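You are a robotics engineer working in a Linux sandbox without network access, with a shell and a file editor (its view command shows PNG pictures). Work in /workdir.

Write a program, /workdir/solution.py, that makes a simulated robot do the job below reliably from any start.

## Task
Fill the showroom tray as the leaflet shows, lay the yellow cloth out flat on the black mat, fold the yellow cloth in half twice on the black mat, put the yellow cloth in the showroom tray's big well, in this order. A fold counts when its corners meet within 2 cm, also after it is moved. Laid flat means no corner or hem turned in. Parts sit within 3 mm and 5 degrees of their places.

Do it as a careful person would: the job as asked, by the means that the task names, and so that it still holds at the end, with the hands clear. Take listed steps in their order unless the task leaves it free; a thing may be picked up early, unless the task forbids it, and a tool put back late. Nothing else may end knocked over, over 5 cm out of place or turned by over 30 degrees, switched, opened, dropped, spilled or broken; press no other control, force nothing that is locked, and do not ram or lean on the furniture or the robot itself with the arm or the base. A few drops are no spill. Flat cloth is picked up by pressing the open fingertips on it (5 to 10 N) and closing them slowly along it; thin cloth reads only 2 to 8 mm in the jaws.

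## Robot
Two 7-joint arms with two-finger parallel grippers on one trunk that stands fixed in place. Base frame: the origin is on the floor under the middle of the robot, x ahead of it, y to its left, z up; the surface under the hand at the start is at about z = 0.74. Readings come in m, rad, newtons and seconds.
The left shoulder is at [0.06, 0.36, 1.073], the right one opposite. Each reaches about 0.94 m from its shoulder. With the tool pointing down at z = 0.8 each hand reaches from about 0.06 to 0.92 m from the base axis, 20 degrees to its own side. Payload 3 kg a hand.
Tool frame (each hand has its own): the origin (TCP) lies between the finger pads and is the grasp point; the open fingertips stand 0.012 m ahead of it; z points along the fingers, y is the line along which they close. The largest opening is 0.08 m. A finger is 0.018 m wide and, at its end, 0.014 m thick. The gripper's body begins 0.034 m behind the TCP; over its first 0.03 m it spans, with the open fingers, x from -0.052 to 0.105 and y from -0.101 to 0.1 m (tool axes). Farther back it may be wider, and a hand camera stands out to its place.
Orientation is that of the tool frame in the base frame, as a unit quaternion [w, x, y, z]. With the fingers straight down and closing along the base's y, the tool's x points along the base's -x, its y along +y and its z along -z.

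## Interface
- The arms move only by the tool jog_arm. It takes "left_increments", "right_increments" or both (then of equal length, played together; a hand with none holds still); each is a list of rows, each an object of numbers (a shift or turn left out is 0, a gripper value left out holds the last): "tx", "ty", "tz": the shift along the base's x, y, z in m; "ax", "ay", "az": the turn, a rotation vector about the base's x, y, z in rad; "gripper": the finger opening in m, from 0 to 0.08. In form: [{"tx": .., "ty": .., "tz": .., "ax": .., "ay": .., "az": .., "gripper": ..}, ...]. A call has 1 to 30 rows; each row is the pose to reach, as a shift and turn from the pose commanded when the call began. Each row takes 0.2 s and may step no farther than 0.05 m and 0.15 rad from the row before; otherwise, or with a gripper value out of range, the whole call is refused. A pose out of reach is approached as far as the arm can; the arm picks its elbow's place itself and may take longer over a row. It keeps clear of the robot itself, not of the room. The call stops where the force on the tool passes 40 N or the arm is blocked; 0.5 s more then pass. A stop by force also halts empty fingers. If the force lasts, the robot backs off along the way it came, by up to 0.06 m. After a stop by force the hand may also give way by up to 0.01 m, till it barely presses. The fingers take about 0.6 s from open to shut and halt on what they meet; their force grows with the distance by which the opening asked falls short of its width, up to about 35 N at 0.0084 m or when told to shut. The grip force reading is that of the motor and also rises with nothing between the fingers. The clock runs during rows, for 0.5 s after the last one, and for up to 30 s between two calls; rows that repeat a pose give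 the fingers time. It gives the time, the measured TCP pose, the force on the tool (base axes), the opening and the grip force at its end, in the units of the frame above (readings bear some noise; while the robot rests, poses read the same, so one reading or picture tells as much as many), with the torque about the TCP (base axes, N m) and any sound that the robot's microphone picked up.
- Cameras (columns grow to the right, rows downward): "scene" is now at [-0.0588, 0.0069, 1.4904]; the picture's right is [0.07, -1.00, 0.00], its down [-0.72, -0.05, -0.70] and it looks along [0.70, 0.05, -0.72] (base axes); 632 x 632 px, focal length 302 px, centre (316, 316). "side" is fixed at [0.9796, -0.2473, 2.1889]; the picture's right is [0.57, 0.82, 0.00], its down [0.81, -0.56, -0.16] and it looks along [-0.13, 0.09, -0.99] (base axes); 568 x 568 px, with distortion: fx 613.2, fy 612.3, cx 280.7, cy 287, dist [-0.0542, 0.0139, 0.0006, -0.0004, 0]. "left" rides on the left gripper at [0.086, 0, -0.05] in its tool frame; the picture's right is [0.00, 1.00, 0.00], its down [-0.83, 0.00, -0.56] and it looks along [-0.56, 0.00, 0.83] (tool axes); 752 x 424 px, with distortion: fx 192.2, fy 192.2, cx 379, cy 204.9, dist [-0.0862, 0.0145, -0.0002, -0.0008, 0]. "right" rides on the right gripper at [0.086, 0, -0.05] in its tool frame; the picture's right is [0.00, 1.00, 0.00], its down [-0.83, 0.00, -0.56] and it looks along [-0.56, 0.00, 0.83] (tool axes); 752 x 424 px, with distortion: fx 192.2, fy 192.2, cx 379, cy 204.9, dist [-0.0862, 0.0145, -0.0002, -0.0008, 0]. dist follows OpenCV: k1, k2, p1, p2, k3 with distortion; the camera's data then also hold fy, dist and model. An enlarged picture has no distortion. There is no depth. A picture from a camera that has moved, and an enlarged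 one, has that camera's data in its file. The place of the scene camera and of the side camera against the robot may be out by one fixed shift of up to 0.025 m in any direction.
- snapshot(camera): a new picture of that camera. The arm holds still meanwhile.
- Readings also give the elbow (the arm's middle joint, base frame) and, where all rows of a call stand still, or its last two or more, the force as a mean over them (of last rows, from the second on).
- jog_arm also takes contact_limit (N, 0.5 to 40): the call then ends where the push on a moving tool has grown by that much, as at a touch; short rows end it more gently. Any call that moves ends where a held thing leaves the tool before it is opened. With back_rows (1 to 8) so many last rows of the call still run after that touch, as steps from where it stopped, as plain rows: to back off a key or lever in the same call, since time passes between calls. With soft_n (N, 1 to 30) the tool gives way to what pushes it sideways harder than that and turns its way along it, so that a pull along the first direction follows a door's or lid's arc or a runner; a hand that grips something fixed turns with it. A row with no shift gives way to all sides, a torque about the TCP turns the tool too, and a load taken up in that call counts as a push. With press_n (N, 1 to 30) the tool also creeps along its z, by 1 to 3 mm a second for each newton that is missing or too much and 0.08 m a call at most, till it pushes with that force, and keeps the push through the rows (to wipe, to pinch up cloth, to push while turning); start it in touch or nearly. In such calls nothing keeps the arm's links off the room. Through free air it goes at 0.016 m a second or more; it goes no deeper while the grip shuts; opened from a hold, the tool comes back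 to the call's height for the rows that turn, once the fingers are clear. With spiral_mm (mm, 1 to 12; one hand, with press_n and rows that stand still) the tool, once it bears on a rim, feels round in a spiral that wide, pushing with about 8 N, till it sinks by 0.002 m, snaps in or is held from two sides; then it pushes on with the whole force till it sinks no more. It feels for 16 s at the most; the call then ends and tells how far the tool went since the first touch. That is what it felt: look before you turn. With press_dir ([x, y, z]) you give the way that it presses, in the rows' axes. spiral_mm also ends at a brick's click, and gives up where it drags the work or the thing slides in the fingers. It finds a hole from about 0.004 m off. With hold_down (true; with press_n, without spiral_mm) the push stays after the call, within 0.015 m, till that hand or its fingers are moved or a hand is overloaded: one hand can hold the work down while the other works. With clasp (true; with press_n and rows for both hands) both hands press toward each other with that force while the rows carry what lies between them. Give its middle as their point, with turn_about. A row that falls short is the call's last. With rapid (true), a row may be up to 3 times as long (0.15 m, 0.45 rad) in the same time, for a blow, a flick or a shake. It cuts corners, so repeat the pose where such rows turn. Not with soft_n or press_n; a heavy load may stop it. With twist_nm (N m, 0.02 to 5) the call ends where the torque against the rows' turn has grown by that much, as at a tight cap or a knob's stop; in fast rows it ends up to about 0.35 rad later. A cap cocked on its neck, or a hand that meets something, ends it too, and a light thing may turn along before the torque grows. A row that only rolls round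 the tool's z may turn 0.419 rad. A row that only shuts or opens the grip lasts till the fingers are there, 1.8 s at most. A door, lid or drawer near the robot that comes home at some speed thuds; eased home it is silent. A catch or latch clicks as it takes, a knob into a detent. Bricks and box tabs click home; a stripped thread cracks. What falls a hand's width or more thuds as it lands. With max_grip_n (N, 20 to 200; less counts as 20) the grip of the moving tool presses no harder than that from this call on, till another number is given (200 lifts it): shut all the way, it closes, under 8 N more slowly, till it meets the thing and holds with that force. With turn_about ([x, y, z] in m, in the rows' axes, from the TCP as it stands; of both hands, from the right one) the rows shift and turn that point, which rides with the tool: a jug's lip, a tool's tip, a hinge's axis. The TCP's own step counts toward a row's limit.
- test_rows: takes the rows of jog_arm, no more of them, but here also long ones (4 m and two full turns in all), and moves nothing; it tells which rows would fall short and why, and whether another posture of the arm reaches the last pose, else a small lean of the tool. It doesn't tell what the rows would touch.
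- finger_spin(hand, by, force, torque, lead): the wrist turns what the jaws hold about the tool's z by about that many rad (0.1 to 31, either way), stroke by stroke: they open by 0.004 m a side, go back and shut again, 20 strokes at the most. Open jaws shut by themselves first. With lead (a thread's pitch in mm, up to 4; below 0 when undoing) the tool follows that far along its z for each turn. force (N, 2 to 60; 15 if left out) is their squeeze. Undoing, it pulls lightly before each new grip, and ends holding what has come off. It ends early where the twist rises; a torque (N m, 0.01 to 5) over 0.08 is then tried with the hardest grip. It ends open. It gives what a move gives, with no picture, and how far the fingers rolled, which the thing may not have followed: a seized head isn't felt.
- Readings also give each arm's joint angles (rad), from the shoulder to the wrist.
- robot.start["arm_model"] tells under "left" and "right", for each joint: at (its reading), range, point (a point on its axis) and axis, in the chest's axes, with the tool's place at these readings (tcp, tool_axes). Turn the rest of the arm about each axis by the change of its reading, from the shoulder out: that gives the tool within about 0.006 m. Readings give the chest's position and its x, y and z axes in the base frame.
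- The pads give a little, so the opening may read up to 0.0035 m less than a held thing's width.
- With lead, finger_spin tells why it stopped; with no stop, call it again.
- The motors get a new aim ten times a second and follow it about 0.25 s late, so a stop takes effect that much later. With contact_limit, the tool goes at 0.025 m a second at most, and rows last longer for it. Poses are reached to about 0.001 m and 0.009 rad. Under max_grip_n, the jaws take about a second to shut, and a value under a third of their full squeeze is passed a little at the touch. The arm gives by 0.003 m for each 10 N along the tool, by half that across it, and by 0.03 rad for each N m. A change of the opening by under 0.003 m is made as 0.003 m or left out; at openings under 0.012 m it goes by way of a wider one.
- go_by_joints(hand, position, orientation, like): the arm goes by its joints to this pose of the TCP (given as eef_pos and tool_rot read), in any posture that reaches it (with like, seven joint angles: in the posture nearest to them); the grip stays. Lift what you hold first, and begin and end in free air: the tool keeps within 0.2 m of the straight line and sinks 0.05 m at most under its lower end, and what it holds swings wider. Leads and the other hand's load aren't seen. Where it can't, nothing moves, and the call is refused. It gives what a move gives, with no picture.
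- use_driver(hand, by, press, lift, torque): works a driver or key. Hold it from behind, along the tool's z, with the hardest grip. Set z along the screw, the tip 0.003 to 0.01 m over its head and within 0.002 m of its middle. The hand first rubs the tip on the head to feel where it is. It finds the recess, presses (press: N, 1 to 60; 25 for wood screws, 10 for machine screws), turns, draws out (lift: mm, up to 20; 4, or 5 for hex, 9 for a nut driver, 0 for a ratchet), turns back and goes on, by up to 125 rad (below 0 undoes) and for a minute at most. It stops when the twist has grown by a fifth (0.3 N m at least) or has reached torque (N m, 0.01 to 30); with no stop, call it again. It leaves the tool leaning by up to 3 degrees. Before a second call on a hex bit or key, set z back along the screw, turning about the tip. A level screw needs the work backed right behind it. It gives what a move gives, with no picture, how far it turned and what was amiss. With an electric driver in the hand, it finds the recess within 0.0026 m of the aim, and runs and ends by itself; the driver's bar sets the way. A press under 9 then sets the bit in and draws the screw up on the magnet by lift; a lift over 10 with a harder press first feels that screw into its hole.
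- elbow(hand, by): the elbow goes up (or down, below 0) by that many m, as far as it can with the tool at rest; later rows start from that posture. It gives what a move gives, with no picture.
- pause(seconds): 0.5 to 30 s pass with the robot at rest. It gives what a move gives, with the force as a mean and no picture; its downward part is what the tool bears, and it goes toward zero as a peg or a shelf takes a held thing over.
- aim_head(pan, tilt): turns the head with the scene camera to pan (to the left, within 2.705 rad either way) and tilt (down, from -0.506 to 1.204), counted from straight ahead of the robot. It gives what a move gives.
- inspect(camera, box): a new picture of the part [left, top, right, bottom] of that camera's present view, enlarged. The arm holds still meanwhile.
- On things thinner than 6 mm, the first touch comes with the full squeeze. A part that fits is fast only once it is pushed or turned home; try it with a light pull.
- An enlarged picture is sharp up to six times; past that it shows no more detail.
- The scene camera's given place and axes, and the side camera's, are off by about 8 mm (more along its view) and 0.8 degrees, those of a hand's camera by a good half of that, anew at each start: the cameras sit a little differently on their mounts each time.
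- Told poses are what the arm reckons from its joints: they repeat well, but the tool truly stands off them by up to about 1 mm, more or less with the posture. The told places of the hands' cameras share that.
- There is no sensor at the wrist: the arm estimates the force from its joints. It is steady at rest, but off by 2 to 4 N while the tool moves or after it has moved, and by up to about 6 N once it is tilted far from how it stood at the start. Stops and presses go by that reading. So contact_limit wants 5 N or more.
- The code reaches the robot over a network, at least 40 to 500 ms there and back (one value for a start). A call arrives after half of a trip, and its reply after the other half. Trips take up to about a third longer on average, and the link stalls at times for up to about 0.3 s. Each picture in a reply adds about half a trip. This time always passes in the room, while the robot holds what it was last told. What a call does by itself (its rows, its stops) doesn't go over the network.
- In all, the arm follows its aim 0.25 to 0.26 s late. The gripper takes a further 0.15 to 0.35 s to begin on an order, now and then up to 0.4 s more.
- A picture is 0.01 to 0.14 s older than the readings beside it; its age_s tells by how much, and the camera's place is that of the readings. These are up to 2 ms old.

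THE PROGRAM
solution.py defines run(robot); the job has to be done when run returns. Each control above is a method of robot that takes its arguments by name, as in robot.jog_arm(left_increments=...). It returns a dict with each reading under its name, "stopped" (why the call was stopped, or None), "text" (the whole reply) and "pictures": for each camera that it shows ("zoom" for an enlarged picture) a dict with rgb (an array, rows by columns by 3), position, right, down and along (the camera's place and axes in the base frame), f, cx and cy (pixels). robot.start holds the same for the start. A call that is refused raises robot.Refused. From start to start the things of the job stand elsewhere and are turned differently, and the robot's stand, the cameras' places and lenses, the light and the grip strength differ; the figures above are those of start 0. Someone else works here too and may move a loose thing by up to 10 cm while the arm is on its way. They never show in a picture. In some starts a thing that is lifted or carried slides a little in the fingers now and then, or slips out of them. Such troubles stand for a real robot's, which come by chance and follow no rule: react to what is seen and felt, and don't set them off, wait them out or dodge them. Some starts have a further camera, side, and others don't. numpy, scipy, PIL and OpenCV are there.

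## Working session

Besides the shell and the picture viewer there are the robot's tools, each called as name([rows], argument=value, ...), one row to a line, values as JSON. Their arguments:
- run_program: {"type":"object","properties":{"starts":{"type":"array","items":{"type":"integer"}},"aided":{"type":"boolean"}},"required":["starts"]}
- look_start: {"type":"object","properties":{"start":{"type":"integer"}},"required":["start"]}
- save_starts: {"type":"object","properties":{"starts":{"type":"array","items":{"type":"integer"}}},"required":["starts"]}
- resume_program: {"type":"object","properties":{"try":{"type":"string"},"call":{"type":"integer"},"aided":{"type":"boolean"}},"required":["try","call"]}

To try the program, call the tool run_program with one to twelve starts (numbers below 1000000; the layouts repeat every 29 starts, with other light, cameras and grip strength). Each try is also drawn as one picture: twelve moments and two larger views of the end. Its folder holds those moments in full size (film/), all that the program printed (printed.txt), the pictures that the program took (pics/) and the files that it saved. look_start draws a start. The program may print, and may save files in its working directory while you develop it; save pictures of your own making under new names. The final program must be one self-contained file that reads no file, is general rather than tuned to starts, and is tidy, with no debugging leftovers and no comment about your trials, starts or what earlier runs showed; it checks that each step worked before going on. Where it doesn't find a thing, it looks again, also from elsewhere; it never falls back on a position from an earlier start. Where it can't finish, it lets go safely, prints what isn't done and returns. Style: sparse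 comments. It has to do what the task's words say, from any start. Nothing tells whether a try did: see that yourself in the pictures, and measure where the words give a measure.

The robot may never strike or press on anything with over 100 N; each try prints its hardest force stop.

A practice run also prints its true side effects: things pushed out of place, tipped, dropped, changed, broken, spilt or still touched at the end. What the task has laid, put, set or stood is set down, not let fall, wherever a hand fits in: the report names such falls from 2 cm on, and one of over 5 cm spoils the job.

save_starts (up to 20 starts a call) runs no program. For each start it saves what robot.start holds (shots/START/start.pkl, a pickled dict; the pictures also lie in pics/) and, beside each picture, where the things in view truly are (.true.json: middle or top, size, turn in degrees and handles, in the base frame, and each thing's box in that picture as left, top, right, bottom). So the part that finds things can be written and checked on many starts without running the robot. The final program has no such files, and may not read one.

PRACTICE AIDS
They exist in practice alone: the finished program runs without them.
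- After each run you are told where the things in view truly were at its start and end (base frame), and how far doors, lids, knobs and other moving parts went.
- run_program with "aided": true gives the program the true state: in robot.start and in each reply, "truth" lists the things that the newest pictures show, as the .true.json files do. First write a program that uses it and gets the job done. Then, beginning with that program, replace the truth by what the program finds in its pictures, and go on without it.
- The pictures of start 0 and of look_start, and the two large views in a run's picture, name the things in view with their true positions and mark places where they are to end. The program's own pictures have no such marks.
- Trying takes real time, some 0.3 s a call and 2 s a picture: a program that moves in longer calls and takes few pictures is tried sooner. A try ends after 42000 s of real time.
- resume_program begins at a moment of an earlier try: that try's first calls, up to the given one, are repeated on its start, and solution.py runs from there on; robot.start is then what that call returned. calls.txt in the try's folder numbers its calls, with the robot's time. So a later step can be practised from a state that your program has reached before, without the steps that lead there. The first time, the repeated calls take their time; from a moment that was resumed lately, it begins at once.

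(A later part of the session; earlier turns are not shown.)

```bash
cd /workdir && cat src/b_see.py
```

```text
# ---------------------------------------------------------------- colours

# hue, hue tolerance, and the saturations over which a pixel comes to count
COLOURS = {'red': (0, 11, 0.2, 0.5), 'orange': (25, 12, 0.2, 0.55), 'yellow': (51, 15, 0.14, 0.42),
           'green': (130, 35, 0.14, 0.42), 'purple': (272, 24, 0.18, 0.45),
           'blue': (216, 33, 0.03, 0.14), 'sky': (203, 33, 0.03, 0.14)}


def ramp(v, low, high):
    return np.clip((v - low) / (high - low), 0, 1)


def balance(view):
    """Take the camera's colour cast from the bright, nearly grey parts of a wide picture."""
    rgb = cv2.blur(view.rgb, (5, 5))[::3, ::3].reshape(-1, 3).astype(float)
    top = rgb.max(1)
    grey = rgb[(np.ptp(rgb, axis=1) < 0.22 * top) & (top < 250)]
    grey = grey[grey.sum(1) >= np.percentile(grey.sum(1), 60)]
    view.camera.gain = 1 / np.median(grey / grey.mean(1, keepdims=True), axis=0)


def tint(view, colour):
    """How plainly each pixel shows that colour, from 0 to 1."""
    if 'hsv' not in view.tints:
        rgb = cv2.GaussianBlur(view.rgb.astype(np.float32), (0, 0), 0.6) * (view.camera.gain / 255)
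        view.tints['hsv'] = cv2.split(cv2.cvtColor(rgb.astype(np.float32), cv2.COLOR_RGB2HSV))
    if colour not in view.tints:
        h, s, v = view.tints['hsv']
        if colour == 'dark':
            plain = -0.6 * np.log(v + 0.03)
        else:
            hue, spread, low, high = COLOURS[colour]
            near = ramp(np.abs(wrap(h - hue, 360)), 1.3 * spread, 0.7 * spread)
            pale = colour in ('blue', 'sky')
            plain = ramp(near * s * v, low, high) if pale else near * ramp(s, low, high) * ramp(v, 0.07, 0.16)
        view.tints[colour] = plain.astype(np.float32)
    return view.tints[colour]


def sample(image, pixels):
    pixels = np.asarray(pixels, np.float32)
    flat = pixels.reshape(-1, pixels.shape[-2], 2)
    values = cv2.remap(image, flat[..., 0], flat[..., 1], cv2.INTER_LINEAR, borderMode=cv2.BORDER_REPLICATE)
    return values.reshape(pixels.shape[:-1] + image.shape[2:])


# ---------------------------------------------------------------- shapes

def outline(hx, hy, radius):
    turns = np.linspace(0, math.pi / 2, 9 if radius else 1)
    return np.array([np.array([hx - radius, hy - radius]) * sign + radius * along(t + k * math.pi / 2)
                     for k, sign in enumerate(((1, 1), (-1, 1), (-1, -1), (1, -1))) for t in turns])


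def solid(hx, hy, radius, levels, centre=(0, 0)):
    """Corner points of a convex solid, from its outline and (height, inset) pairs."""
    return np.array([at(p + centre, z) for z, inset in levels
                     for p in outline(hx - inset, hy - inset, max(radius - inset, 0))])


def rim_distance(xy, half, radius):
    """Signed distance from a rounded rectangle about the origin."""
    q = np.abs(xy) - (np.asarray(half)[:2] - radius)
    return np.linalg.norm(np.maximum(q, 0), axis=-1) + np.minimum(q.max(-1), 0) - radius


def skin(half, radius):
    """Points over the surface of an upright prism."""
    loop = outline(half[0], half[1], radius)
    loop = np.r_[loop, loop[:1]]
    run = np.r_[0, np.cumsum(np.linalg.norm(np.diff(loop, axis=0), axis=1))]
    steps = np.r_[np.arange(0, run[-1], 0.005), run[:-1] if not radius else []]
    rim = np.stack([np.interp(steps, run, loop[:, k]) for k in range(2)], -1)
    levels = np.linspace(-half[2], half[2], 2 + int(half[2] / 0.008))
    return np.array([at(p, z) for z in levels for p in rim] + [at(p, half[2]) for p in np.r_[rim[::3] / 2, [[0, 0]]]])


class Kind:
    """Its edges are outlines of coloured areas: (corner points, colour, side of the colour, what covers them)."""

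    def __init__(self, name, half, radius, bodies, edges):
        self.name, self.half, self.radius = name, np.array(half), radius
        self.bodies, self.edges = bodies, edges
        self.round, self.tall = radius == half[0], half[2] > 0.01
        self.rim = min(0.8 * half[2], 0.014)
        self.skin = skin(half, radius)


def disc(radius, levels):
    return solid(radius, radius, radius, levels)


PACK_BODY = solid(0.019, 0.011, 0.0018, [(-0.032, 0.001), (-0.031, 0), (0.031, 0), (0.032, 0.001)])
WATCH_BODY = solid(0.0159, 0.0189, 0.0075, [(-0.0055, 0.0005), (-0.005, 0), (0.004, 0), (0.0055, 0.001)])
WATCH_FACE = solid(0.0139, 0.0169, 0.0055, [(0.0055, 0)])
CHARGER_BODY = disc(0.0168, [(-0.0065, 0.0005), (-0.006, 0), (0.006, 0), (0.0065, 0.0005)])
CHARGER_DOT = disc(0.0044, [(0.0065, 0)])
BOTTLE_FOOT = disc(0.0139, [(-0.04, 0.001), (-0.039, 0), (-0.026, 0)])
BOTTLE_LABEL = disc(0.0142, [(-0.026, 0), (0.003, 0)])
BOTTLE_SHOULDER = disc(0.0139, [(0.003, 0), (0.012, 0), (0.015, 0.002), (0.018, 0.006)])
BOTTLE_CAP = disc(0.0095, [(0.018, 0), (0.038, 0), (0.04, 0.002)])

PACK = Kind('strap pack', (0.019, 0.011, 0.032), 0, [PACK_BODY], [(PACK_BODY, None, 1, [])])
WATCH = Kind('watch head', (0.016, 0.019, 0.0055), 0.0075, [WATCH_BODY],
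             [(WATCH_BODY, None, 1, []), (WATCH_FACE, None, -1, [])])
CHARGER = Kind('charger', (0.017, 0.017, 0.0065), 0.017, [CHARGER_BODY],
               [(CHARGER_BODY, None, 1, []), (CHARGER_DOT, None, -1, [])])
BOTTLE = Kind('bottle', (0.014, 0.014, 0.04), 0.014, [np.r_[BOTTLE_FOOT, BOTTLE_SHOULDER], BOTTLE_CAP],
              [(BOTTLE_FOOT, None, 1, [BOTTLE_LABEL, BOTTLE_SHOULDER]), (BOTTLE_SHOULDER, None, 1, [BOTTLE_CAP])])

SIXTHS, QUARTER = np.arange(12) * math.pi / 6, math.pi / 2
# how a tall part may rest: its tip, its yaws, and where along it the colour is seen
POSTURES = {PACK: [(tip, SIXTHS[:6], 0) for tip in ((0, 0, 0), (QUARTER, 0, 0), (0, QUARTER, 0))],
            BOTTLE: [((0, 0, 0), [0], 0)] + [((QUARTER, 0, 0), SIXTHS, z) for z in (-0.012, 0.004, -0.026)]}
LEANS = {PACK: [(tip, SIXTHS, 0) for tip in ((0.7, 0, 0), (0, 0.7, 0))], BOTTLE: [((0.8, 0, 0), SIXTHS, -0.012)]}

# The tray's frame has its origin on the floor of the big well, with the rings ahead.
ORDER = ('red', 'orange', 'purple', 'green')
POCKETS = {colour: np.array([0.132, -0.133 + 0.062 * k]) for k, colour in enumerate(ORDER)}
SLOTS = {colour: np.array([0.068 - 0.044 * k, -0.1355]) for k, colour in enumerate(ORDER)}
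RINGS = [np.array([0.21, 0.06 - 0.05 * k]) for k in range(5)]
TRAY_FLOOR, PLATE_MIDDLE, PLATE_HALF = 0.008, np.array([0.0815, -0.04]), (0.1685, 0.128)
FLOORS = {colour: (solid(0.015, 0.012, 0, [(0, 0)], POCKETS[colour]), colour, 1, []) for colour in ORDER}
SLOT_WALLS = [solid(*half, 0, [(0, 0), (0.014, 0)], side * np.array(middle)) for side in (-1, 1)
              for half, middle in (((0.0015, 0.023), (0.0135, 0)), ((0.015, 0.0015), (0, 0.0215)))]
LABELS = {colour: (solid(0.0092, 0.016, 0, [(0, 0)], slot), colour, 1, SLOT_WALLS + at(slot, 0))
          for colour, slot in SLOTS.items()}
PLATE = (solid(*PLATE_HALF, 0, [(-TRAY_FLOOR, 0), (0, 0)], PLATE_MIDDLE), 'dark', 1,
         [solid(0.092, 0.094, 0, [(-TRAY_FLOOR, 0), (0.022, 0)])])
MAT = Kind('mat', (0.18, 0.18, 0), 0, [], [(solid(0.18, 0.18, 0, [(0, 0)]), 'dark', 1, [])])


def tray_kind(edges):
    return Kind('tray', (*PLATE_HALF, 0), 0, [], list(edges))


class Thing:
    def __init__(self, kind, colour, pos, yaw=0.0):
        self.kind, self.colour = kind, colour
        self.pos, self.rot = np.array(pos, float), rot_z(yaw)
        self.support = self.sunk = 0.0
        self.placed = self.button_known = False

    def __str__(self):
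        return f'{self.colour} {self.kind.name}' if self.colour in ORDER else self.kind.name

    @property
    def yaw(self):
        return heading(self.rot[:, 0])

    @property
    def fallen(self):
        return self.rot[2, 2] < 0.98

    @property
    def lowest(self):
        return self.world(self.kind.bodies[0])[:, 2].min()

    def rest(self, rot, floor):
        """Turn the thing and put it on a floor of this height."""
        self.rot = rot
        self.pos[2] += floor - self.lowest
        return self

    def world(self, points):
        return self.pos + np.asarray(points) @ self.rot.T


def finger(opening, side):
    inner = opening / 2
    return np.array([[x * half, side * (inner + y), z] for x in (-1, 1) for z, half, near, far in
                     ((TIP, 0.009, 0, 0.014), (-0.008, 0.0105, 0, 0.018), (-0.034, 0.0105, 0.004, 0.028))
                     for y in (near, far)])


PALM = cube([-0.009, 0, -0.08], [0.043, 0.101, 0.046])
LENS = cube([0.068, 0, -0.06], [0.037, 0.028, 0.026])


def paint(mask, view, points, grow=0):
    hull = cv2.convexHull(np.clip(view.project(points), -4000, 4000).round().astype(np.int32))
    cv2.fillConvexPoly(mask, hull, 1)
    if grow:
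        cv2.polylines(mask, [hull], True, 1, 2 * grow)


def hand_mask(view):
    """The pixels that the grippers hide."""
    if 'hands' not in view.tints:
        mask = np.zeros(view.rgb.shape[:2], np.uint8)
        for name, (pos, rot, width) in view.hands.items():
            if name == view.camera.name:
                pieces = [cube([-0.012, 0, -0.058], [0.04, 0.101, 0.026])]
            else:
                pieces = [PALM, LENS, cube([0, 0, -0.22], [0.07, 0.07, 0.12])]
            for piece in pieces + [finger(width, 1), finger(width, -1)]:
                points = pos + piece @ rot.T
                depth = (points - view.eye) @ view.pose()[1][:, 2]
                if depth.min() > 0:
                    paint(mask, view, points, math.ceil(0.0008 * view.focal[0] / max(depth.mean(), 0.06)))
        view.tints['hands'] = mask
    return view.tints['hands']


def hidden_mask(view, thing, others):
    mask = hand_mask(view).copy()
    far = norm((thing.pos - view.eye)[:2])
    for other in others:
        if other is not thing and (norm((other.pos - view.eye)[:2]) < far or other.pos[2] > thing.pos[2] + 0.015):
            for body in other.kind.bodies:
                paint(mask, view, other.world(body), 2)
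    return mask


# ---------------------------------------------------------------- fitting shapes to pictures

def find_edges(view, thing, others, reach):
    """Points on the thing's outlines, their normals, and how many pixels off the picture shows them."""
    hidden, found = hidden_mask(view, thing, others), []
    for corners, colour, sense, covers in thing.kind.edges:
        mask = hidden.copy() if covers else hidden
        for cover in covers:
            paint(mask, view, thing.world(cover), 1)
        points = thing.world(corners)
        depth = (points.mean(0) - view.eye) @ view.pose()[1][:, 2]
        pixels = view.project(points)
        if depth < 0.03 or not view.sees(pixels).any():
            continue
        scale = view.focal[0] / depth
        hull = cv2.convexHull(pixels.astype(np.float32), returnPoints=False)[:, 0]
        loop = np.r_[hull, hull[0]]
        sides = np.diff(pixels[loop], axis=0)
        run = np.r_[0, np.cumsum(np.linalg.norm(sides, axis=1))]
        steps = np.arange(0.5, run[-1], max(2.0, 0.002 * scale))
        side = np.searchsorted(run, steps) - 1
        points = np.stack([np.interp(steps, run, points[loop, k]) for k in range(3)], -1)
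        normals = np.c_[sides[side, 1], -sides[side, 0]] / np.diff(run)[side, None]
        pixels = view.project(points)
        spots = np.clip(pixels.round().astype(int), 0, view.size - 1)
        open_ = view.sees(pixels, 3) & (mask[spots[:, 1], spots[:, 0]] == 0) & (points[:, 2] > thing.sunk)
        if not open_.any():
            continue
        points, normals, pixels = points[open_], normals[open_], pixels[open_]
        span, flank = math.ceil(max(reach * scale, 2.5)), int(np.clip(0.0007 * scale, 2, 5))
        offsets = np.arange(-span - flank, span + flank + 1)
        lines = sample(tint(view, colour or thing.colour), pixels[:, None] + offsets[:, None] * normals[:, None])
        weights = np.r_[np.linspace(0.6, 1, flank), 0, -np.linspace(1, 0.6, flank)]
        drop = sense * ndimage.correlate1d(lines, weights / weights[:flank].sum(), axis=1)[:, flank:-flank]
        best = np.argmax(drop * (1 - 0.4 * np.linspace(-1, 1, 2 * span + 1) ** 2), axis=1)
        inner, rows = np.clip(best, 1, 2 * span - 1), np.arange(len(best))
        a, b, c = drop[rows, inner - 1], drop[rows, inner], drop[rows, inner + 1]
        miss = inner - span + np.clip(0.5 * (a - c) / np.minimum(a - 2 * b + c, -1e-6), -1, 1)
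        found.append((points, normals, miss, ramp(b, 0.12, 0.35) * (best == inner), np.full(len(miss), scale)))
    return [np.concatenate(column) for column in zip(*found)]


ON_TABLE = np.array([0.02, 0.02, 3e-5, 1e-4, 1e-4, 0.3])
UPRIGHT = np.array([0.02, 0.02, 0.01, 1e-4, 1e-4, 0.3])
LOOSE = np.array([0.02, 0.02, 0.015, 0.3, 0.3, 0.3])
FIXED = np.full(6, 1e-4)


def fit(things, views, others=(), play=ON_TABLE, frame=np.eye(3), cameras=(), reaches=(0.005, 0.003, 0.002, 0.001)):
    """Move the things, and the mounts of these cameras, till their outlines match the pictures."""
    spreads = [play * [1, 1, 1, 1, 1, 1e-3 if t.kind.round and not t.fallen else 1] for t in things]
    spreads += [[0.005] * 3 + [0.01] * 3 if camera.arm else [0.015] * 3 + [0.02] * 3 for camera in cameras]
    spread = np.concatenate(spreads)
    state = np.r_[np.zeros(6 * len(things)), *(camera.mount for camera in cameras)]
    for reach in reaches:
        normal, pull = np.diag(spread ** -2.0), -state / spread ** 2
        for k, thing in enumerate(things):
            seen = agreed = 0.0
            for view in views:
                edges = find_edges(view, thing, others, reach)
                if not edges:
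                    continue
                points, normals, miss, weight, scale = edges
                here = view.project(points)
                slope = np.stack([((view.project(points + 1e-4 * axis) - here) * normals).sum(1) / 1e-4
                                  for axis in np.eye(3)], -1)
                rows = np.zeros((len(miss), len(state)))
                rows[:, 6 * k:6 * k + 6] = np.c_[slope @ frame, np.cross(points - thing.pos, slope) @ frame]
                if view.camera in cameras:
                    j, (eye, axes) = len(things) + cameras.index(view.camera), view.pose()
                    rows[:, 6 * j:6 * j + 6] = -np.c_[slope @ axes, np.cross(points - eye, slope) @ axes]
                sigma = 0.7 + 0.0003 * scale
                seen += len(miss)
                agreed += (weight * (np.abs(miss) < 1.5 * sigma)).sum()
                weight = weight / (1 + (miss / np.maximum(0.6 * reach * scale, sigma)) ** 2) / sigma ** 2
                weight *= min(1, 16 / len(miss))
                normal += rows.T @ (rows * weight[:, None])
                pull += rows.T @ (miss * weight)
            thing.support = agreed / (seen + 15)
        step = np.linalg.solve(normal, pull)
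        state += step
        for thing, change in zip(things, step.reshape(-1, 6)):
            thing.pos = thing.pos + frame @ change[:3]
            thing.rot = rot_vec(frame @ change[3:]) @ thing.rot
        for camera, mount in zip(cameras, state.reshape(-1, 6)[len(things):]):
            camera.mount = mount.copy()
            for view in views:
                view.tints.pop('hands', None)


def find_tray(view, table, kind):
    """The tray, from the row of four coloured pockets."""
    spots = {}
    for colour in ORDER:
        count, _, stats, centres = cv2.connectedComponentsWithStats((tint(view, colour) > 0.5).astype(np.uint8))
        centres = centres[1:][stats[1:, cv2.CC_STAT_AREA] >= 12]
        if not len(centres):
            return None
        spots[colour] = view.on_plane(centres, table + TRAY_FLOOR)[:, :2]
    trays = []
    for red, green in itertools.product(spots['red'], spots['green']):
        between = [np.linalg.norm(spots[ORDER[k]] - (red + (green - red) * k / 3), axis=1).min() for k in (1, 2)]
        if abs(norm(green - red) - 0.186) < 0.02 and max(between) < 0.008:
            yaw = heading(green - red) - math.pi / 2
            origin = at((red + green) / 2, table + TRAY_FLOOR) - rot_z(yaw) @ at((POCKETS['red'] + POCKETS['green']) / 2, 0)
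            trays.append(Thing(kind, None, origin, yaw))
            fit(trays[-1:], [view], play=UPRIGHT, reaches=(0.008, 0.005, 0.003, 0.002, 0.001))
    return max((tray for tray in trays if tray.support > 0.5), key=lambda tray: tray.support, default=None)


def mesh(low, high, cell):
    return np.stack(np.meshgrid(*(np.arange(a, b, cell) for a, b in zip(low, high)), indexing='ij'), -1)


def find_mat(views, tray, table):
    """The dark square beside the tray."""
    cell = 0.005
    grid = mesh(tray.pos[:2] + [-0.3, 0.1], tray.pos[:2] + [0.5, 1.0], cell)
    plan = sample(tint(views[0], 'dark'), views[0].project(np.dstack([grid, np.full(grid.shape[:2], table)])))
    gap = rim_distance(np.stack(np.mgrid[-42:43, -42:43], -1) * cell @ tray.rot[:2, :2], MAT.half, 0)
    inside, around = (gap < 0) & (gap > -0.025), (gap > 0) & (gap < 0.025)
    score = cv2.filter2D(plan, -1, inside / inside.sum() - around / around.sum())
    mat = Thing(MAT, None, at(grid[np.unravel_index(np.argmax(score), score.shape)], table + 0.002), tray.yaw)
    fit([mat], views, reaches=(0.015, 0.01, 0.006, 0.004, 0.003))
    return mat if mat.support > 0.4 else None


def postures(choices, middle):
    rots = [(rot_z(yaw) @ rot_vec(tip), z) for tip, turns, z in choices for yaw in turns]
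    return [(middle - z * rot[:2, 2], rot) for rot, z in rots]


def best_fit(guesses, views, others, play=ON_TABLE, frame=np.eye(3)):
    for thing in guesses:
        reaches = (0.014, 0.009, 0.005, 0.003, 0.002, 0.001)[2 * (not thing.kind.tall):]
        fit([thing], views, others, play, frame, reaches=reaches)
        if thing.support > 0.72:
            break
    return max(guesses, key=lambda thing: thing.support)


def find_parts(kind, colour, views, floor, box, others=(), count=1):
    """The best supported upright things of that kind and colour within the box (low and high corner)."""
    cell = 0.0015
    grid = mesh(box[0] - 0.03, box[1] + 0.03, cell)
    heights = {PACK: (0.006, 0.03, 0.058), BOTTLE: (0.006, 0.05)}.get(kind, (2 * kind.half[2] - 0.001,))
    total, seen = np.zeros(grid.shape[:2]), np.zeros(grid.shape[:2])
    for view, height in itertools.product(views, heights):
        pixels = view.project(np.dstack([grid, floor(grid) + height]))
        shown = view.sees(pixels) & (sample(hand_mask(view), pixels) == 0)
        total += sample(tint(view, colour), pixels) * shown
        seen += shown
    plan = (total / np.maximum(seen, len(heights))).astype(np.float32)
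    offsets = (np.stack(np.mgrid[-22:23, -22:23], -1) * cell)
    yaws = [0.0] if kind.round else np.arange(0, math.pi, math.pi / 18)
    scores = []
    for yaw in yaws:
        gap = rim_distance(offsets @ rot_z(yaw)[:2, :2], kind.half, kind.radius)
        inside = (gap < 0) & (gap > (-0.003 if kind is WATCH else -1))
        around = (gap > 0.002) & (gap < 0.007) | (gap < -0.005) & ~inside
        scores.append(cv2.filter2D(plan, -1, inside / inside.sum() - (0.5 if kind.tall else 1) * around / around.sum()))
    score = np.max(scores, axis=0)
    score[(grid < box[0]).any(-1) | (grid > box[1]).any(-1)] = 0
    for other in others:
        score[np.linalg.norm(grid - other.pos[:2], axis=-1) < 0.02] = 0
    found = []
    for _ in range(count + 2):
        peak = np.unravel_index(np.argmax(score), score.shape)
        if score[peak] < 0.08:
            break
        near = np.linalg.norm(grid - grid[peak], axis=-1)
        guesses = [(grid[peak], rot_z(yaws[np.argmax([s[peak] for s in scores])]))]
        middle = np.average(grid, axis=(0, 1), weights=plan ** 2 * (near < 0.06))
        guesses += postures(POSTURES.get(kind, []), middle)
        thing = best_fit([Thing(kind, colour, at(xy, 0)).rest(rot, floor(xy)) for xy, rot in guesses], views, others)
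        thing.rest(thing.rot, floor(thing.pos[:2]))
        if kind.tall and thing.support < 0.65 and (plan * (near < 0.06)).sum() * cell ** 2 > 0.0005:
            guesses = [(thing.pos, thing.rot)] + guesses + postures(LEANS[kind], middle)
            leaning = best_fit([Thing(kind, colour, at(xy, 0)).rest(rot, floor(xy[:2]) + 0.01) for xy, rot in guesses],
                               views, others, LOOSE)
            if leaning.support > thing.support + 0.12 and leaning.lowest > floor(leaning.pos[:2]) - 0.012:
                thing = leaning
        score[near < 0.02] = 0
        if thing.support > 0.4 and all(norm(thing.pos - t.pos) > 0.02 for t in found):
            found.append(thing)
        if sum(t.support > 0.65 for t in found) >= count:
            break
    return sorted(found, key=lambda t: -t.support)[:count]


def label_up(views, pack):
    """Turn a fallen pack's frame so that its z points to the end with the white strip."""
    strip, vote = lattice((-0.004, 0.004), [0.011], np.linspace(0.014, 0.024, 6)), 0.0
    for view, face in itertools.product(views, (-1, 1)):
        pixels = view.project(pack.world([strip * [1, face, end] for end in (1, -1)]))
        facing = face * unit(view.eye - pack.pos) @ pack.rot[:, 1]
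        if facing > 0.15 and view.sees(pixels).all() and not sample(hand_mask(view), pixels).any():
            vote += facing * np.diff(sample(tint(view, pack.colour), pixels).mean(1))[0]
    if vote + 0.01 * pack.rot[2, 2] < 0:
        pack.rot = pack.rot @ rot_vec([math.pi, 0, 0])


def calibrate(camera, views, parts, floor):
    """Find a camera's mount error from parts whose places are known."""
    packs = [part for part in parts if part.kind is PACK]
    shifts = [pack.pos - seen.pos for pack in packs for seen in
              find_parts(PACK, pack.colour, views[:1], floor, (pack.pos[:2] - 0.06, pack.pos[:2] + 0.06))]
    if shifts:
        camera.mount[:3] += np.median(shifts, axis=0) @ views[0].told_rot
    copies = [copy.copy(part) for part in parts]
    for used in (views[:1], views):
        fit(copies, used, copies, play=FIXED, cameras=[camera], reaches=(0.01, 0.007, 0.005, 0.003, 0.002, 0.001))
    return np.percentile([part.support for part in copies], 75) > 0.5


def button_side(view, watch, others):
    """+1 if the watch head's button is on its +x side, -1 if opposite, 0 if this view doesn't tell."""
    side = 1 if (view.eye - watch.pos) @ watch.rot[:, 0] > 0 else -1
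    spot = np.array([[0, y, z] for y in (-0.001, 0, 0.001) for z in (-0.0012, -0.0004, 0.0004)])
    pixels = view.project(watch.world([(spot + [0.016, y, 0]) * [side, side, 1] for y in (0.007, -0.007, -0.001)]))
    if not view.sees(pixels, 2).all() or sample(hidden_mask(view, watch, others), pixels).any():
        return 0
    button, *plain = sample(tint(view, watch.colour), pixels).mean(1)
    if min(plain) < 0.4:
        return 0
    return side if button < 0.5 * min(plain) else -side if button > 0.8 * min(plain) else 0


def find_leaflet(views, tray, table):
    """A point on the leaning leaflet behind the tray and its normal, from where two views agree."""
    greys = [cv2.GaussianBlur(view.rgb.mean(-1).astype(np.float32), (0, 0), 0.008 * view.focal[0]) for view in views]
    across, up = np.meshgrid(np.linspace(-0.1, 0.16, 50), np.linspace(0.02, 0.2, 30))

    def plane(p):
        return at(tray.world([p[0], 0, 0]), table), rot_z(tray.yaw + p[1]) @ rot_vec([0, p[2], 0])

    def discord(p):
        foot, axes = plane(p)
        pixels = [view.project(foot + across[..., None] * axes[:, 1] + up[..., None] * axes[:, 2]) for view in views]
        shown = np.all([view.sees(px) & (sample(hand_mask(view), px) == 0) for view, px in zip(views, pixels)], axis=0)
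        if shown.sum() < 400:
            return 0.0
        return -np.corrcoef([sample(grey, px)[shown] for grey, px in zip(greys, pixels)])[0, 1]

    guess = min(itertools.product(np.arange(0.26, 0.42, 0.01), np.arange(-0.24, 0.25, 0.06), (0.35, 0.5)), key=discord)
    best = optimize.minimize(discord, guess, method='Nelder-Mead')
    foot, axes = plane(best.x)
    return (foot, -axes[:, 0]) if best.fun < -0.8 else None
```

```bash
cd /workdir && sed -i 's/mask = hidden.copy() if covers else hidden/mask = hidden.copy()/' src/b_see.py && cat src/c_room.py
```

```text
# ---------------------------------------------------------------- what is where, and ways through it

STOCK = [(PACK, colour) for colour in ORDER] + [(WATCH, colour) for colour in ORDER] + \
    [(CHARGER, 'blue')] * 4 + [(BOTTLE, 'sky')]
LENS_PLACE = np.array([0.086, 0, -0.05])
LENS_AXIS = np.array([-0.56, 0, 0.83])
LEAFLET_END, WALL = 0.45, -0.32


def walls(centre, half, radius, height):
    points = skin((*half, 0), radius)
    return np.unique(points[rim_distance(points[:, :2], half, radius) > -0.001], axis=0) + at(centre, height)


TRAY_SKIN = np.concatenate([lattice(np.linspace(-0.087, 0.25, 21), np.linspace(-0.168, 0.088, 16), [0]),
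                            walls((0, 0), (0.087, 0.089), 0, 0.02), walls(RINGS[4], (0.017, 0.017), 0.017, 0.013),
                            *(walls(slot, (0.014, 0.022), 0, 0.013) for slot in SLOTS.values())])

# low and high corners of the boxes that make up one half of the hand, in its own frame
BODY = np.array([[[-0.052, 0, -0.126], [0.034, 0.101, -0.034]], [[0, 0, -0.086], [0.105, 0.028, -0.034]],
                 [[-0.058, 0, -0.24], [0.058, 0.058, -0.105]]])
FINGER = np.array([[[-0.009, 0, -0.002], [0.009, 0.015, TIP]], [[-0.0105, 0, -0.016], [0.0105, 0.02, -0.002]],
                   [[-0.0105, 0, -0.034], [0.0105, 0.028, -0.016]]])
BODY_CORNERS = np.concatenate([lattice(box[:, 0], box[1, 1] * np.array([-1, 1]), box[:, 2]) for box in BODY])


def box_gap(points, low, high):
    gaps = [np.maximum(low[k] - points[..., k], points[..., k] - high[k]) for k in range(3)]
    return np.maximum(np.maximum(gaps[0], gaps[1]), gaps[2])


class Room:
    def __init__(self, rig):
        self.rig = rig
        self.table = 0.74
        self.tray = self.leaflet = self.mat = None
        self.parts, self.fronts = [], []

    # -- free space

    @property
    def front(self):
        """How far ahead the table begins."""
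        return float(np.median(self.fronts or [self.mat.pos[0] - MAT.half[0] - 0.04]))

    def off_mat(self, xy):
        return rim_distance((xy - self.mat.pos[:2]) @ self.mat.rot[:2, :2], MAT.half, 0)

    def off_tray(self, xy):
        return rim_distance((xy - self.tray.pos[:2]) @ self.tray.rot[:2, :2] - PLATE_MIDDLE, PLATE_HALF, 0)

    def floor(self, xy):
        return self.table + TRAY_FLOOR * (self.off_tray(xy) < 0)

    def clearance(self, points):
        """How far these points keep from the table, and from the leaflet and the wall by the tray."""
        gap = points[..., 2] - self.table - 0.002
        if self.fronts:
            gap = np.maximum(gap, self.front - 0.01 - points[..., 0])
        if self.leaflet:
            foot, normal = self.leaflet
            side = points[..., 1] - foot[1]
            gap = np.min([gap, np.maximum((points - foot) @ normal, side - LEAFLET_END), side - WALL], axis=0)
        return gap

    def gaps(self, arm, poses, opening, parts, load=None):
        """For each pose, how far the hand and its load keep from each of the parts, and (None) from the rest."""
        poses = np.asarray(poses, float).reshape(-1, 6)
        rots, wrist = tool_rot(poses[:, 3:]), arm.wrist(poses)
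        corners = poses[:, None, :3] + BODY_CORNERS @ rots.transpose(0, 2, 1)
        rest = np.minimum(self.clearance(corners).min(1), self.clearance(wrist) - 0.07) - 0.005
        skins = {part: part.world(part.kind.skin) for part in parts}
        skins[None] = self.tray.world(TRAY_SKIN) if self.tray else np.zeros((1, 3))
        low, high = poses[:, :3].min(0) - [0.25, 0.25, 0.12], poses[:, :3].max(0) + 0.25
        gaps = {}
        for owner, points in skins.items():
            points = points[((points > low) & (points < high)).all(1)]
            local = ((points - poses[:, None, :3]) @ rots).astype(np.float32)
            gap = np.linalg.norm(points[::4] - wrist[:, None], axis=-1).min(1, initial=1) - 0.07
            if load:
                gap = np.minimum(gap, box_gap((local - load.pos) @ load.rot, -load.kind.half, load.kind.half).min(1, initial=1))
            local[..., 1] = np.abs(local[..., 1])
            for box in np.r_[BODY, FINGER + [0, opening / 2, 0]].astype(np.float32):
                wide = 0.003 * bool(owner and owner.kind.tall and box[0, 2] < -0.05)
                gap = np.minimum(gap, box_gap(local, *box).min(1, initial=1) - wide)
            gaps[owner] = gap
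        gaps[None] = np.minimum(gaps[None], rest)
        return gaps

    def gap(self, arm, poses, opening, parts=None, load=None):
        apart = np.linalg.norm(np.reshape(poses, (-1, 6))[:, :2] - self.rig.other(arm).pos[:2], axis=1) - 0.24
        return np.min([apart, *self.gaps(arm, poses, opening, self.parts if parts is None else parts, load).values()], axis=0)

    def route(self, arm, start, end, heights, *shape):
        """Stops from over the start to over the end, at the first of these heights that has a free way."""
        vias = lattice(np.arange(0.55, 0.9, 0.05), (start[1] + end[1]) / 2 + np.arange(-0.25, 0.26, 0.05), [0])[:, :2]
        detour = np.linalg.norm(vias - start[:2], axis=1) + np.linalg.norm(vias - end[:2], axis=1)
        for z in heights:
            a, b = level(start, z), level(end, z)
            ways = [[a, b]]
            for via in vias[np.argsort(detour)][:25]:
                ways += [[a, np.r_[via, z, (a[3:] + b[3:]) / 2], b], [a, np.r_[via, a[2:]], np.r_[via, b[2:]], b]]
            needed = min(0.008, self.gap(arm, [a, b], *shape).min() - 0.001)
            spare = min(0.008, arm.slack([a, b]).min() - 0.002)
            if needed < 0.001:
                continue
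            for way in ways:
                poses = np.concatenate([np.linspace(p, q, 1 + row_count(q - p, 0.05)) for p, q in zip(way, way[1:])])
                if arm.slack(poses).min() >= spare and all(self.gap(arm, some, *shape).min() >= needed
                                                           for some in (poses[::5], poses)):
                    return way
        return None

    def travel(self, arm, end, opening=None):
        """Take the empty hand over everything to this pose."""
        self.untwist(arm)
        z = max(min(arm.pos[2], end[2]), self.table + 0.11)
        way = self.route(arm, arm.pose, end, (z, z + 0.05, z + 0.1), opening or arm.opening)
        if way is None:
            return False
        if arm.pos[2] < way[0][2] - 0.002:
            if not arm.go(way[0]):
                return False
        return arm.go(*way[1:-1], *([way[-1]] if end[2] < way[-1][2] - 0.002 else []), end, opening=opening)

    def untwist(self, arm):
        """Bring a shoulder or wrist that has wound itself up back into the plain posture."""
        joints = arm.read('joint angles')
        if abs(joints[2]) > 1.2 or abs(joints[4]) > 1.6 or arm.angles[1] > 1:
            high = level(arm.pose, max(arm.pos[2], self.table + 0.24))
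            arm.go(high)
            high[:2], high[4:] = arm.shoulder[:2] + 0.62 * along(arm.azimuth(high)), 0
            try:
                arm.settle(high)
            except self.rig.robot.Refused:
                pass

    def berth(self, arm):
        return np.array([0.6, 0.55 if arm.side > 0 else self.tray.pos[1] - 0.06, self.table + 0.24])

    def park(self, arm):
        end = np.r_[self.berth(arm), 0, 0, 0]
        end[3] = arm.azimuth(end) + arm.side * np.clip(arm.side * (arm.angles[0] - arm.azimuth(arm.pos)), 0, 4.5)
        if norm(arm.pos - end[:3]) > 0.02:
            self.travel(arm, end)

    # -- looking

    def aim(self, arm, target, eyes, opening=None, yaws=np.arange(24) * math.pi / 12):
        """Put the hand's camera at the first of these places from which it can face the target."""
        for eye in eyes:
            angles = lattice(yaws, (0, 0.2, 0.4, 0.6, 0.75), [0])
            rots = tool_rot(angles)
            poses = arm.unwrap(np.c_[eye - rots @ LENS_PLACE, angles])
            off = np.arccos(np.clip(rots @ LENS_AXIS @ unit(target - eye), -1, 1))
            good = (off < 0.3) & (arm.slack(poses) > 0.012) & (poses[:, 2] > self.table + 0.1) & \
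                (self.gap(arm, poses, 0.08) > 0.008)
            cost = np.where(good, off + 0.15 * np.abs(poses[:, 3] - arm.angles[0]), np.inf)
            if good.any() and self.travel(arm, poses[np.argmin(cost)], opening):
                return True
        return False

    def look_down(self, arm, spot, half, over=0.3 * UP):
        target = at(spot, self.table)
        back = at(unit(arm.shoulder[:2] - target[:2]), 0)
        if self.aim(arm, target, [target + over + back * d for d in (0, 0.05, 0.1, 0.18, 0.26)], opening=0.08):
            return [arm.camera.zoom(cube(target, [half, half, 0]))]
        return []

    def find_tray(self):
        """Find the tray, and from several sides of it the right camera's mount error."""
        rig, arm = self.rig, self.rig.right
        balance(rig.head.whole or rig.head.snap())
        self.park(rig.left)
        for spot in ((0.74, -0.33), (0.72, -0.15), (0.6, -0.4), (0.7, 0.05)):
            self.aim(arm, at(spot, self.table), [at(spot, self.table + 0.32) - [0.1, 0, 0]])
            balance(arm.camera.snap())
            self.tray = find_tray(arm.camera.whole, self.table, tray_kind(FLOORS.values()))
            if self.tray:
                break
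        else:
            raise Trouble('the tray was not found')
        self.tray.pos[2] = self.table + TRAY_FLOOR
        self.leaflet = self.tray.world([0.255, 0, 0]), self.tray.rot @ [-0.9, 0, 0.44]
        views = [arm.camera.whole]
        self.tray.pos[2] = self.touch(arm, self.tray.world([0, -0.02, 0]), self.tray.yaw - math.pi / 2)
        self.table = self.tray.pos[2] - TRAY_FLOOR
        for marks, turn, out in ((FLOORS, 0, 0.03), (LABELS, 0, 0.04), (LABELS, -1, 0.06), (FLOORS, -1, 0.12),
                                 (FLOORS, -2, 0.12), (FLOORS, -2, -0.01), (FLOORS, -3, 0.1), (LABELS, -3, 0.06)):
            row, yaw = self.tray.world([mark[0] for mark in marks.values()]).reshape(-1, 3), self.tray.yaw + turn * QUARTER
            eye = row.mean(0) + at(out * along(yaw), 0.18)
            if self.aim(arm, row.mean(0), [eye - [back, 0, 0] for back in (0, 0.02, 0.05)], yaws=yaw + np.array([0, -0.3, 0.3])):
                views.append(arm.camera.zoom(row + cube([0, 0, 0], 0.012)[:, None]))
        self.tray.kind = tray_kind([*FLOORS.values(), *LABELS.values()])
        fit([self.tray], views, cameras=[arm.camera], reaches=(0.012, 0.012, 0.008, 0.005, 0.003, 0.002, 0.001, 0.001))
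        if self.tray.support < 0.7:
            raise Trouble('the tray could not be measured')

    def follow_tray(self, riders):
        """Measure the tray again; if it has slid, the riders go along with it."""
        arm, old = self.rig.right, copy.copy(self.tray)
        covered = {(part.kind, part.colour) for part in self.parts if self.off_tray(part.pos[:2]) < 0}
        seen = copy.copy(old)
        seen.kind = tray_kind([PLATE] + [marks[colour] for kind, marks in ((WATCH, FLOORS), (PACK, LABELS))
                                         for colour in ORDER if (kind, colour) not in covered])
        views = self.look_down(arm, old.world(at(PLATE_MIDDLE, 0))[:2], 0.18)
        fit([seen], views, self.parts, reaches=(0.012, 0.008, 0.005, 0.003, 0.002, 0.001))
        if seen.support < 0.5:
            seen = find_tray(arm.camera.snap(), self.table, seen.kind)
            if seen is None:
                return
            seen.pos[2] = old.pos[2]
            fit([seen], views, reaches=(0.005, 0.003, 0.002, 0.001))
        note('tray', seen, old)
        if np.linalg.norm(seen.world(PLATE[0]) - old.world(PLATE[0]), axis=1).max() > 0.0028:
            for thing in [self.tray, *riders]:
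                thing.pos, thing.rot = seen.world((thing.pos - old.pos) @ old.rot), seen.rot @ old.rot.T @ thing.rot

    def touch(self, arm, spot, yaw):
        """The height of the surface at this spot, by feel."""
        pose = arm.unwrap(np.r_[spot + (TIP + 0.035) * UP, yaw, 0, 0])
        self.travel(arm, pose, 0.04)
        arm.go(raised(pose, -0.027), speed=0.025, contact_limit=6)
        for _ in range(3):
            before = arm.pos[2]
            arm.grip(0.04, rows=6, press_n=6)
            if before - arm.pos[2] < 0.002:
                break
        height = arm.pos[2] - TIP
        arm.go(raised(pose, 0.05), opening=0.08)
        return height

    def find_leaflet(self):
        arm, views = self.rig.right, []
        for side in (-0.1, 0.02, -0.04, 0.1):
            if self.aim(arm, self.tray.world([0.1, side, 0]), [self.tray.world([0.1, side, 0.28])],
                        yaws=self.tray.yaw + np.array([-1.3, 1.3])):
                views.append(arm.camera.snap())
            found = len(views) > 1 and find_leaflet(views[-2:], self.tray, self.table)
            if found:
                self.leaflet = found
                return

    def survey(self, wanted, near=()):
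        """Find the wanted parts afresh: near these places, then beside the tray, then all over the table."""
        origin = self.tray.pos[:2]
        rounds = [[xy + side for xy in near for side in ((0.04, 0.03), (-0.04, -0.03))],
                  origin + [(0.17, 0.17), (0.15, 0.32), (0.05, 0.34), (-0.05, 0.33), (-0.03, 0.17)],
                  origin + [(0.07, 0.2), (0, 0), (0.17, -0.02), (0.07, -0.12), (0, 0.46), (0.18, 0.44), (0.1, 0.6)]]
        wanted, views, spots = list(wanted), [], []
        for stops in rounds:
            for spot in stops:
                views += self.look_over(spot)
                spots.append(spot)
            for kind, colour in dict.fromkeys(wanted * bool(views)):
                box = np.min(spots, axis=0) - 0.13, np.max(spots, axis=0) + 0.13
                for part in find_parts(kind, colour, views, self.floor, box, self.parts, wanted.count((kind, colour))):
                    if part.fallen or part.support < 0.55 or \
                            sum(view.sees(view.project(part.world(kind.skin))).all() for view in views) < 1 + kind.tall:
                        close = [view for over in ((0.06, 0, 0.26), (-0.06, 0.07, 0.26), (-0.06, -0.07, 0.26))
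                                 for view in self.look_over(part.pos[:2], 0.08, np.array(over))]
                        views, box = views + close, (part.pos[:2] - 0.03, part.pos[:2] + 0.03)
                        part = next(iter(find_parts(kind, colour, close or views, self.floor, box, self.parts)), None)
                    if part:
                        if part.fallen and kind is PACK:
                            label_up(views, part)
                        self.parts.append(part)
                        wanted.remove((kind, colour))
            if not wanted:
                break
        for part in self.parts:
            seen = copy.copy(part)
            fit([seen], views, [other for other in self.parts if other is not part], reaches=(0.003, 0.002, 0.001))
            if seen.support > 0.5 and not part.placed:
                part.pos, part.rot = seen.pos, seen.rot
        return wanted

    def look_over(self, spot, half=0.11, over=0.3 * UP):
        """A view from above, by the right hand where it gets there."""
        for arm in self.rig.arms[::-1]:
            if norm(spot - arm.shoulder[:2]) < 0.93:
                self.park(self.rig.other(arm))
                views = self.look_down(arm, spot, half, over)
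                if views:
                    return views
        return []

    def calibrate(self):
        """Find the mount errors of the head's and the left hand's cameras from the parts."""
        rig = self.rig
        middle = np.mean([part.pos for part in self.parts], axis=0)
        self.park(rig.right)
        calibrate(rig.head, [rig.head.zoom([part.pos + cube([0, 0, 0], 0.04) for part in self.parts])],
                  self.parts, self.floor)
        views = []
        target = at(middle[:2] + [-0.02, 0.06], self.table)
        for offset in ((-0.1, 0.1, 0.24), (0.02, 0.2, 0.22), (0, 0.04, 0.26)):
            back = at(unit(rig.left.shoulder[:2] - target[:2]), 0)
            if self.aim(rig.left, target, [target + offset + back * d for d in (0, 0.04, 0.08, 0.14)]):
                if not views:
                    balance(rig.left.camera.snap())
                views.append(rig.left.camera.zoom(cube(target, [0.12, 0.12, 0])))
        if views:
            calibrate(rig.left.camera, views, self.parts, self.floor)
        self.park(rig.left)

    def find_mat(self):
        rig, area = self.rig, self.tray.world([0.1, 0.57, -TRAY_FLOOR])
        self.mat = find_mat([rig.head.zoom(cube(area, [0.3, 0.35, 0]))], self.tray, self.table)
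        if self.mat is None and self.look_down(rig.left, area[:2], 0.3):
            self.mat = find_mat([rig.left.camera.snap()], self.tray, self.table)
        if self.mat is None:
            raise Trouble('the mat was not found')
```

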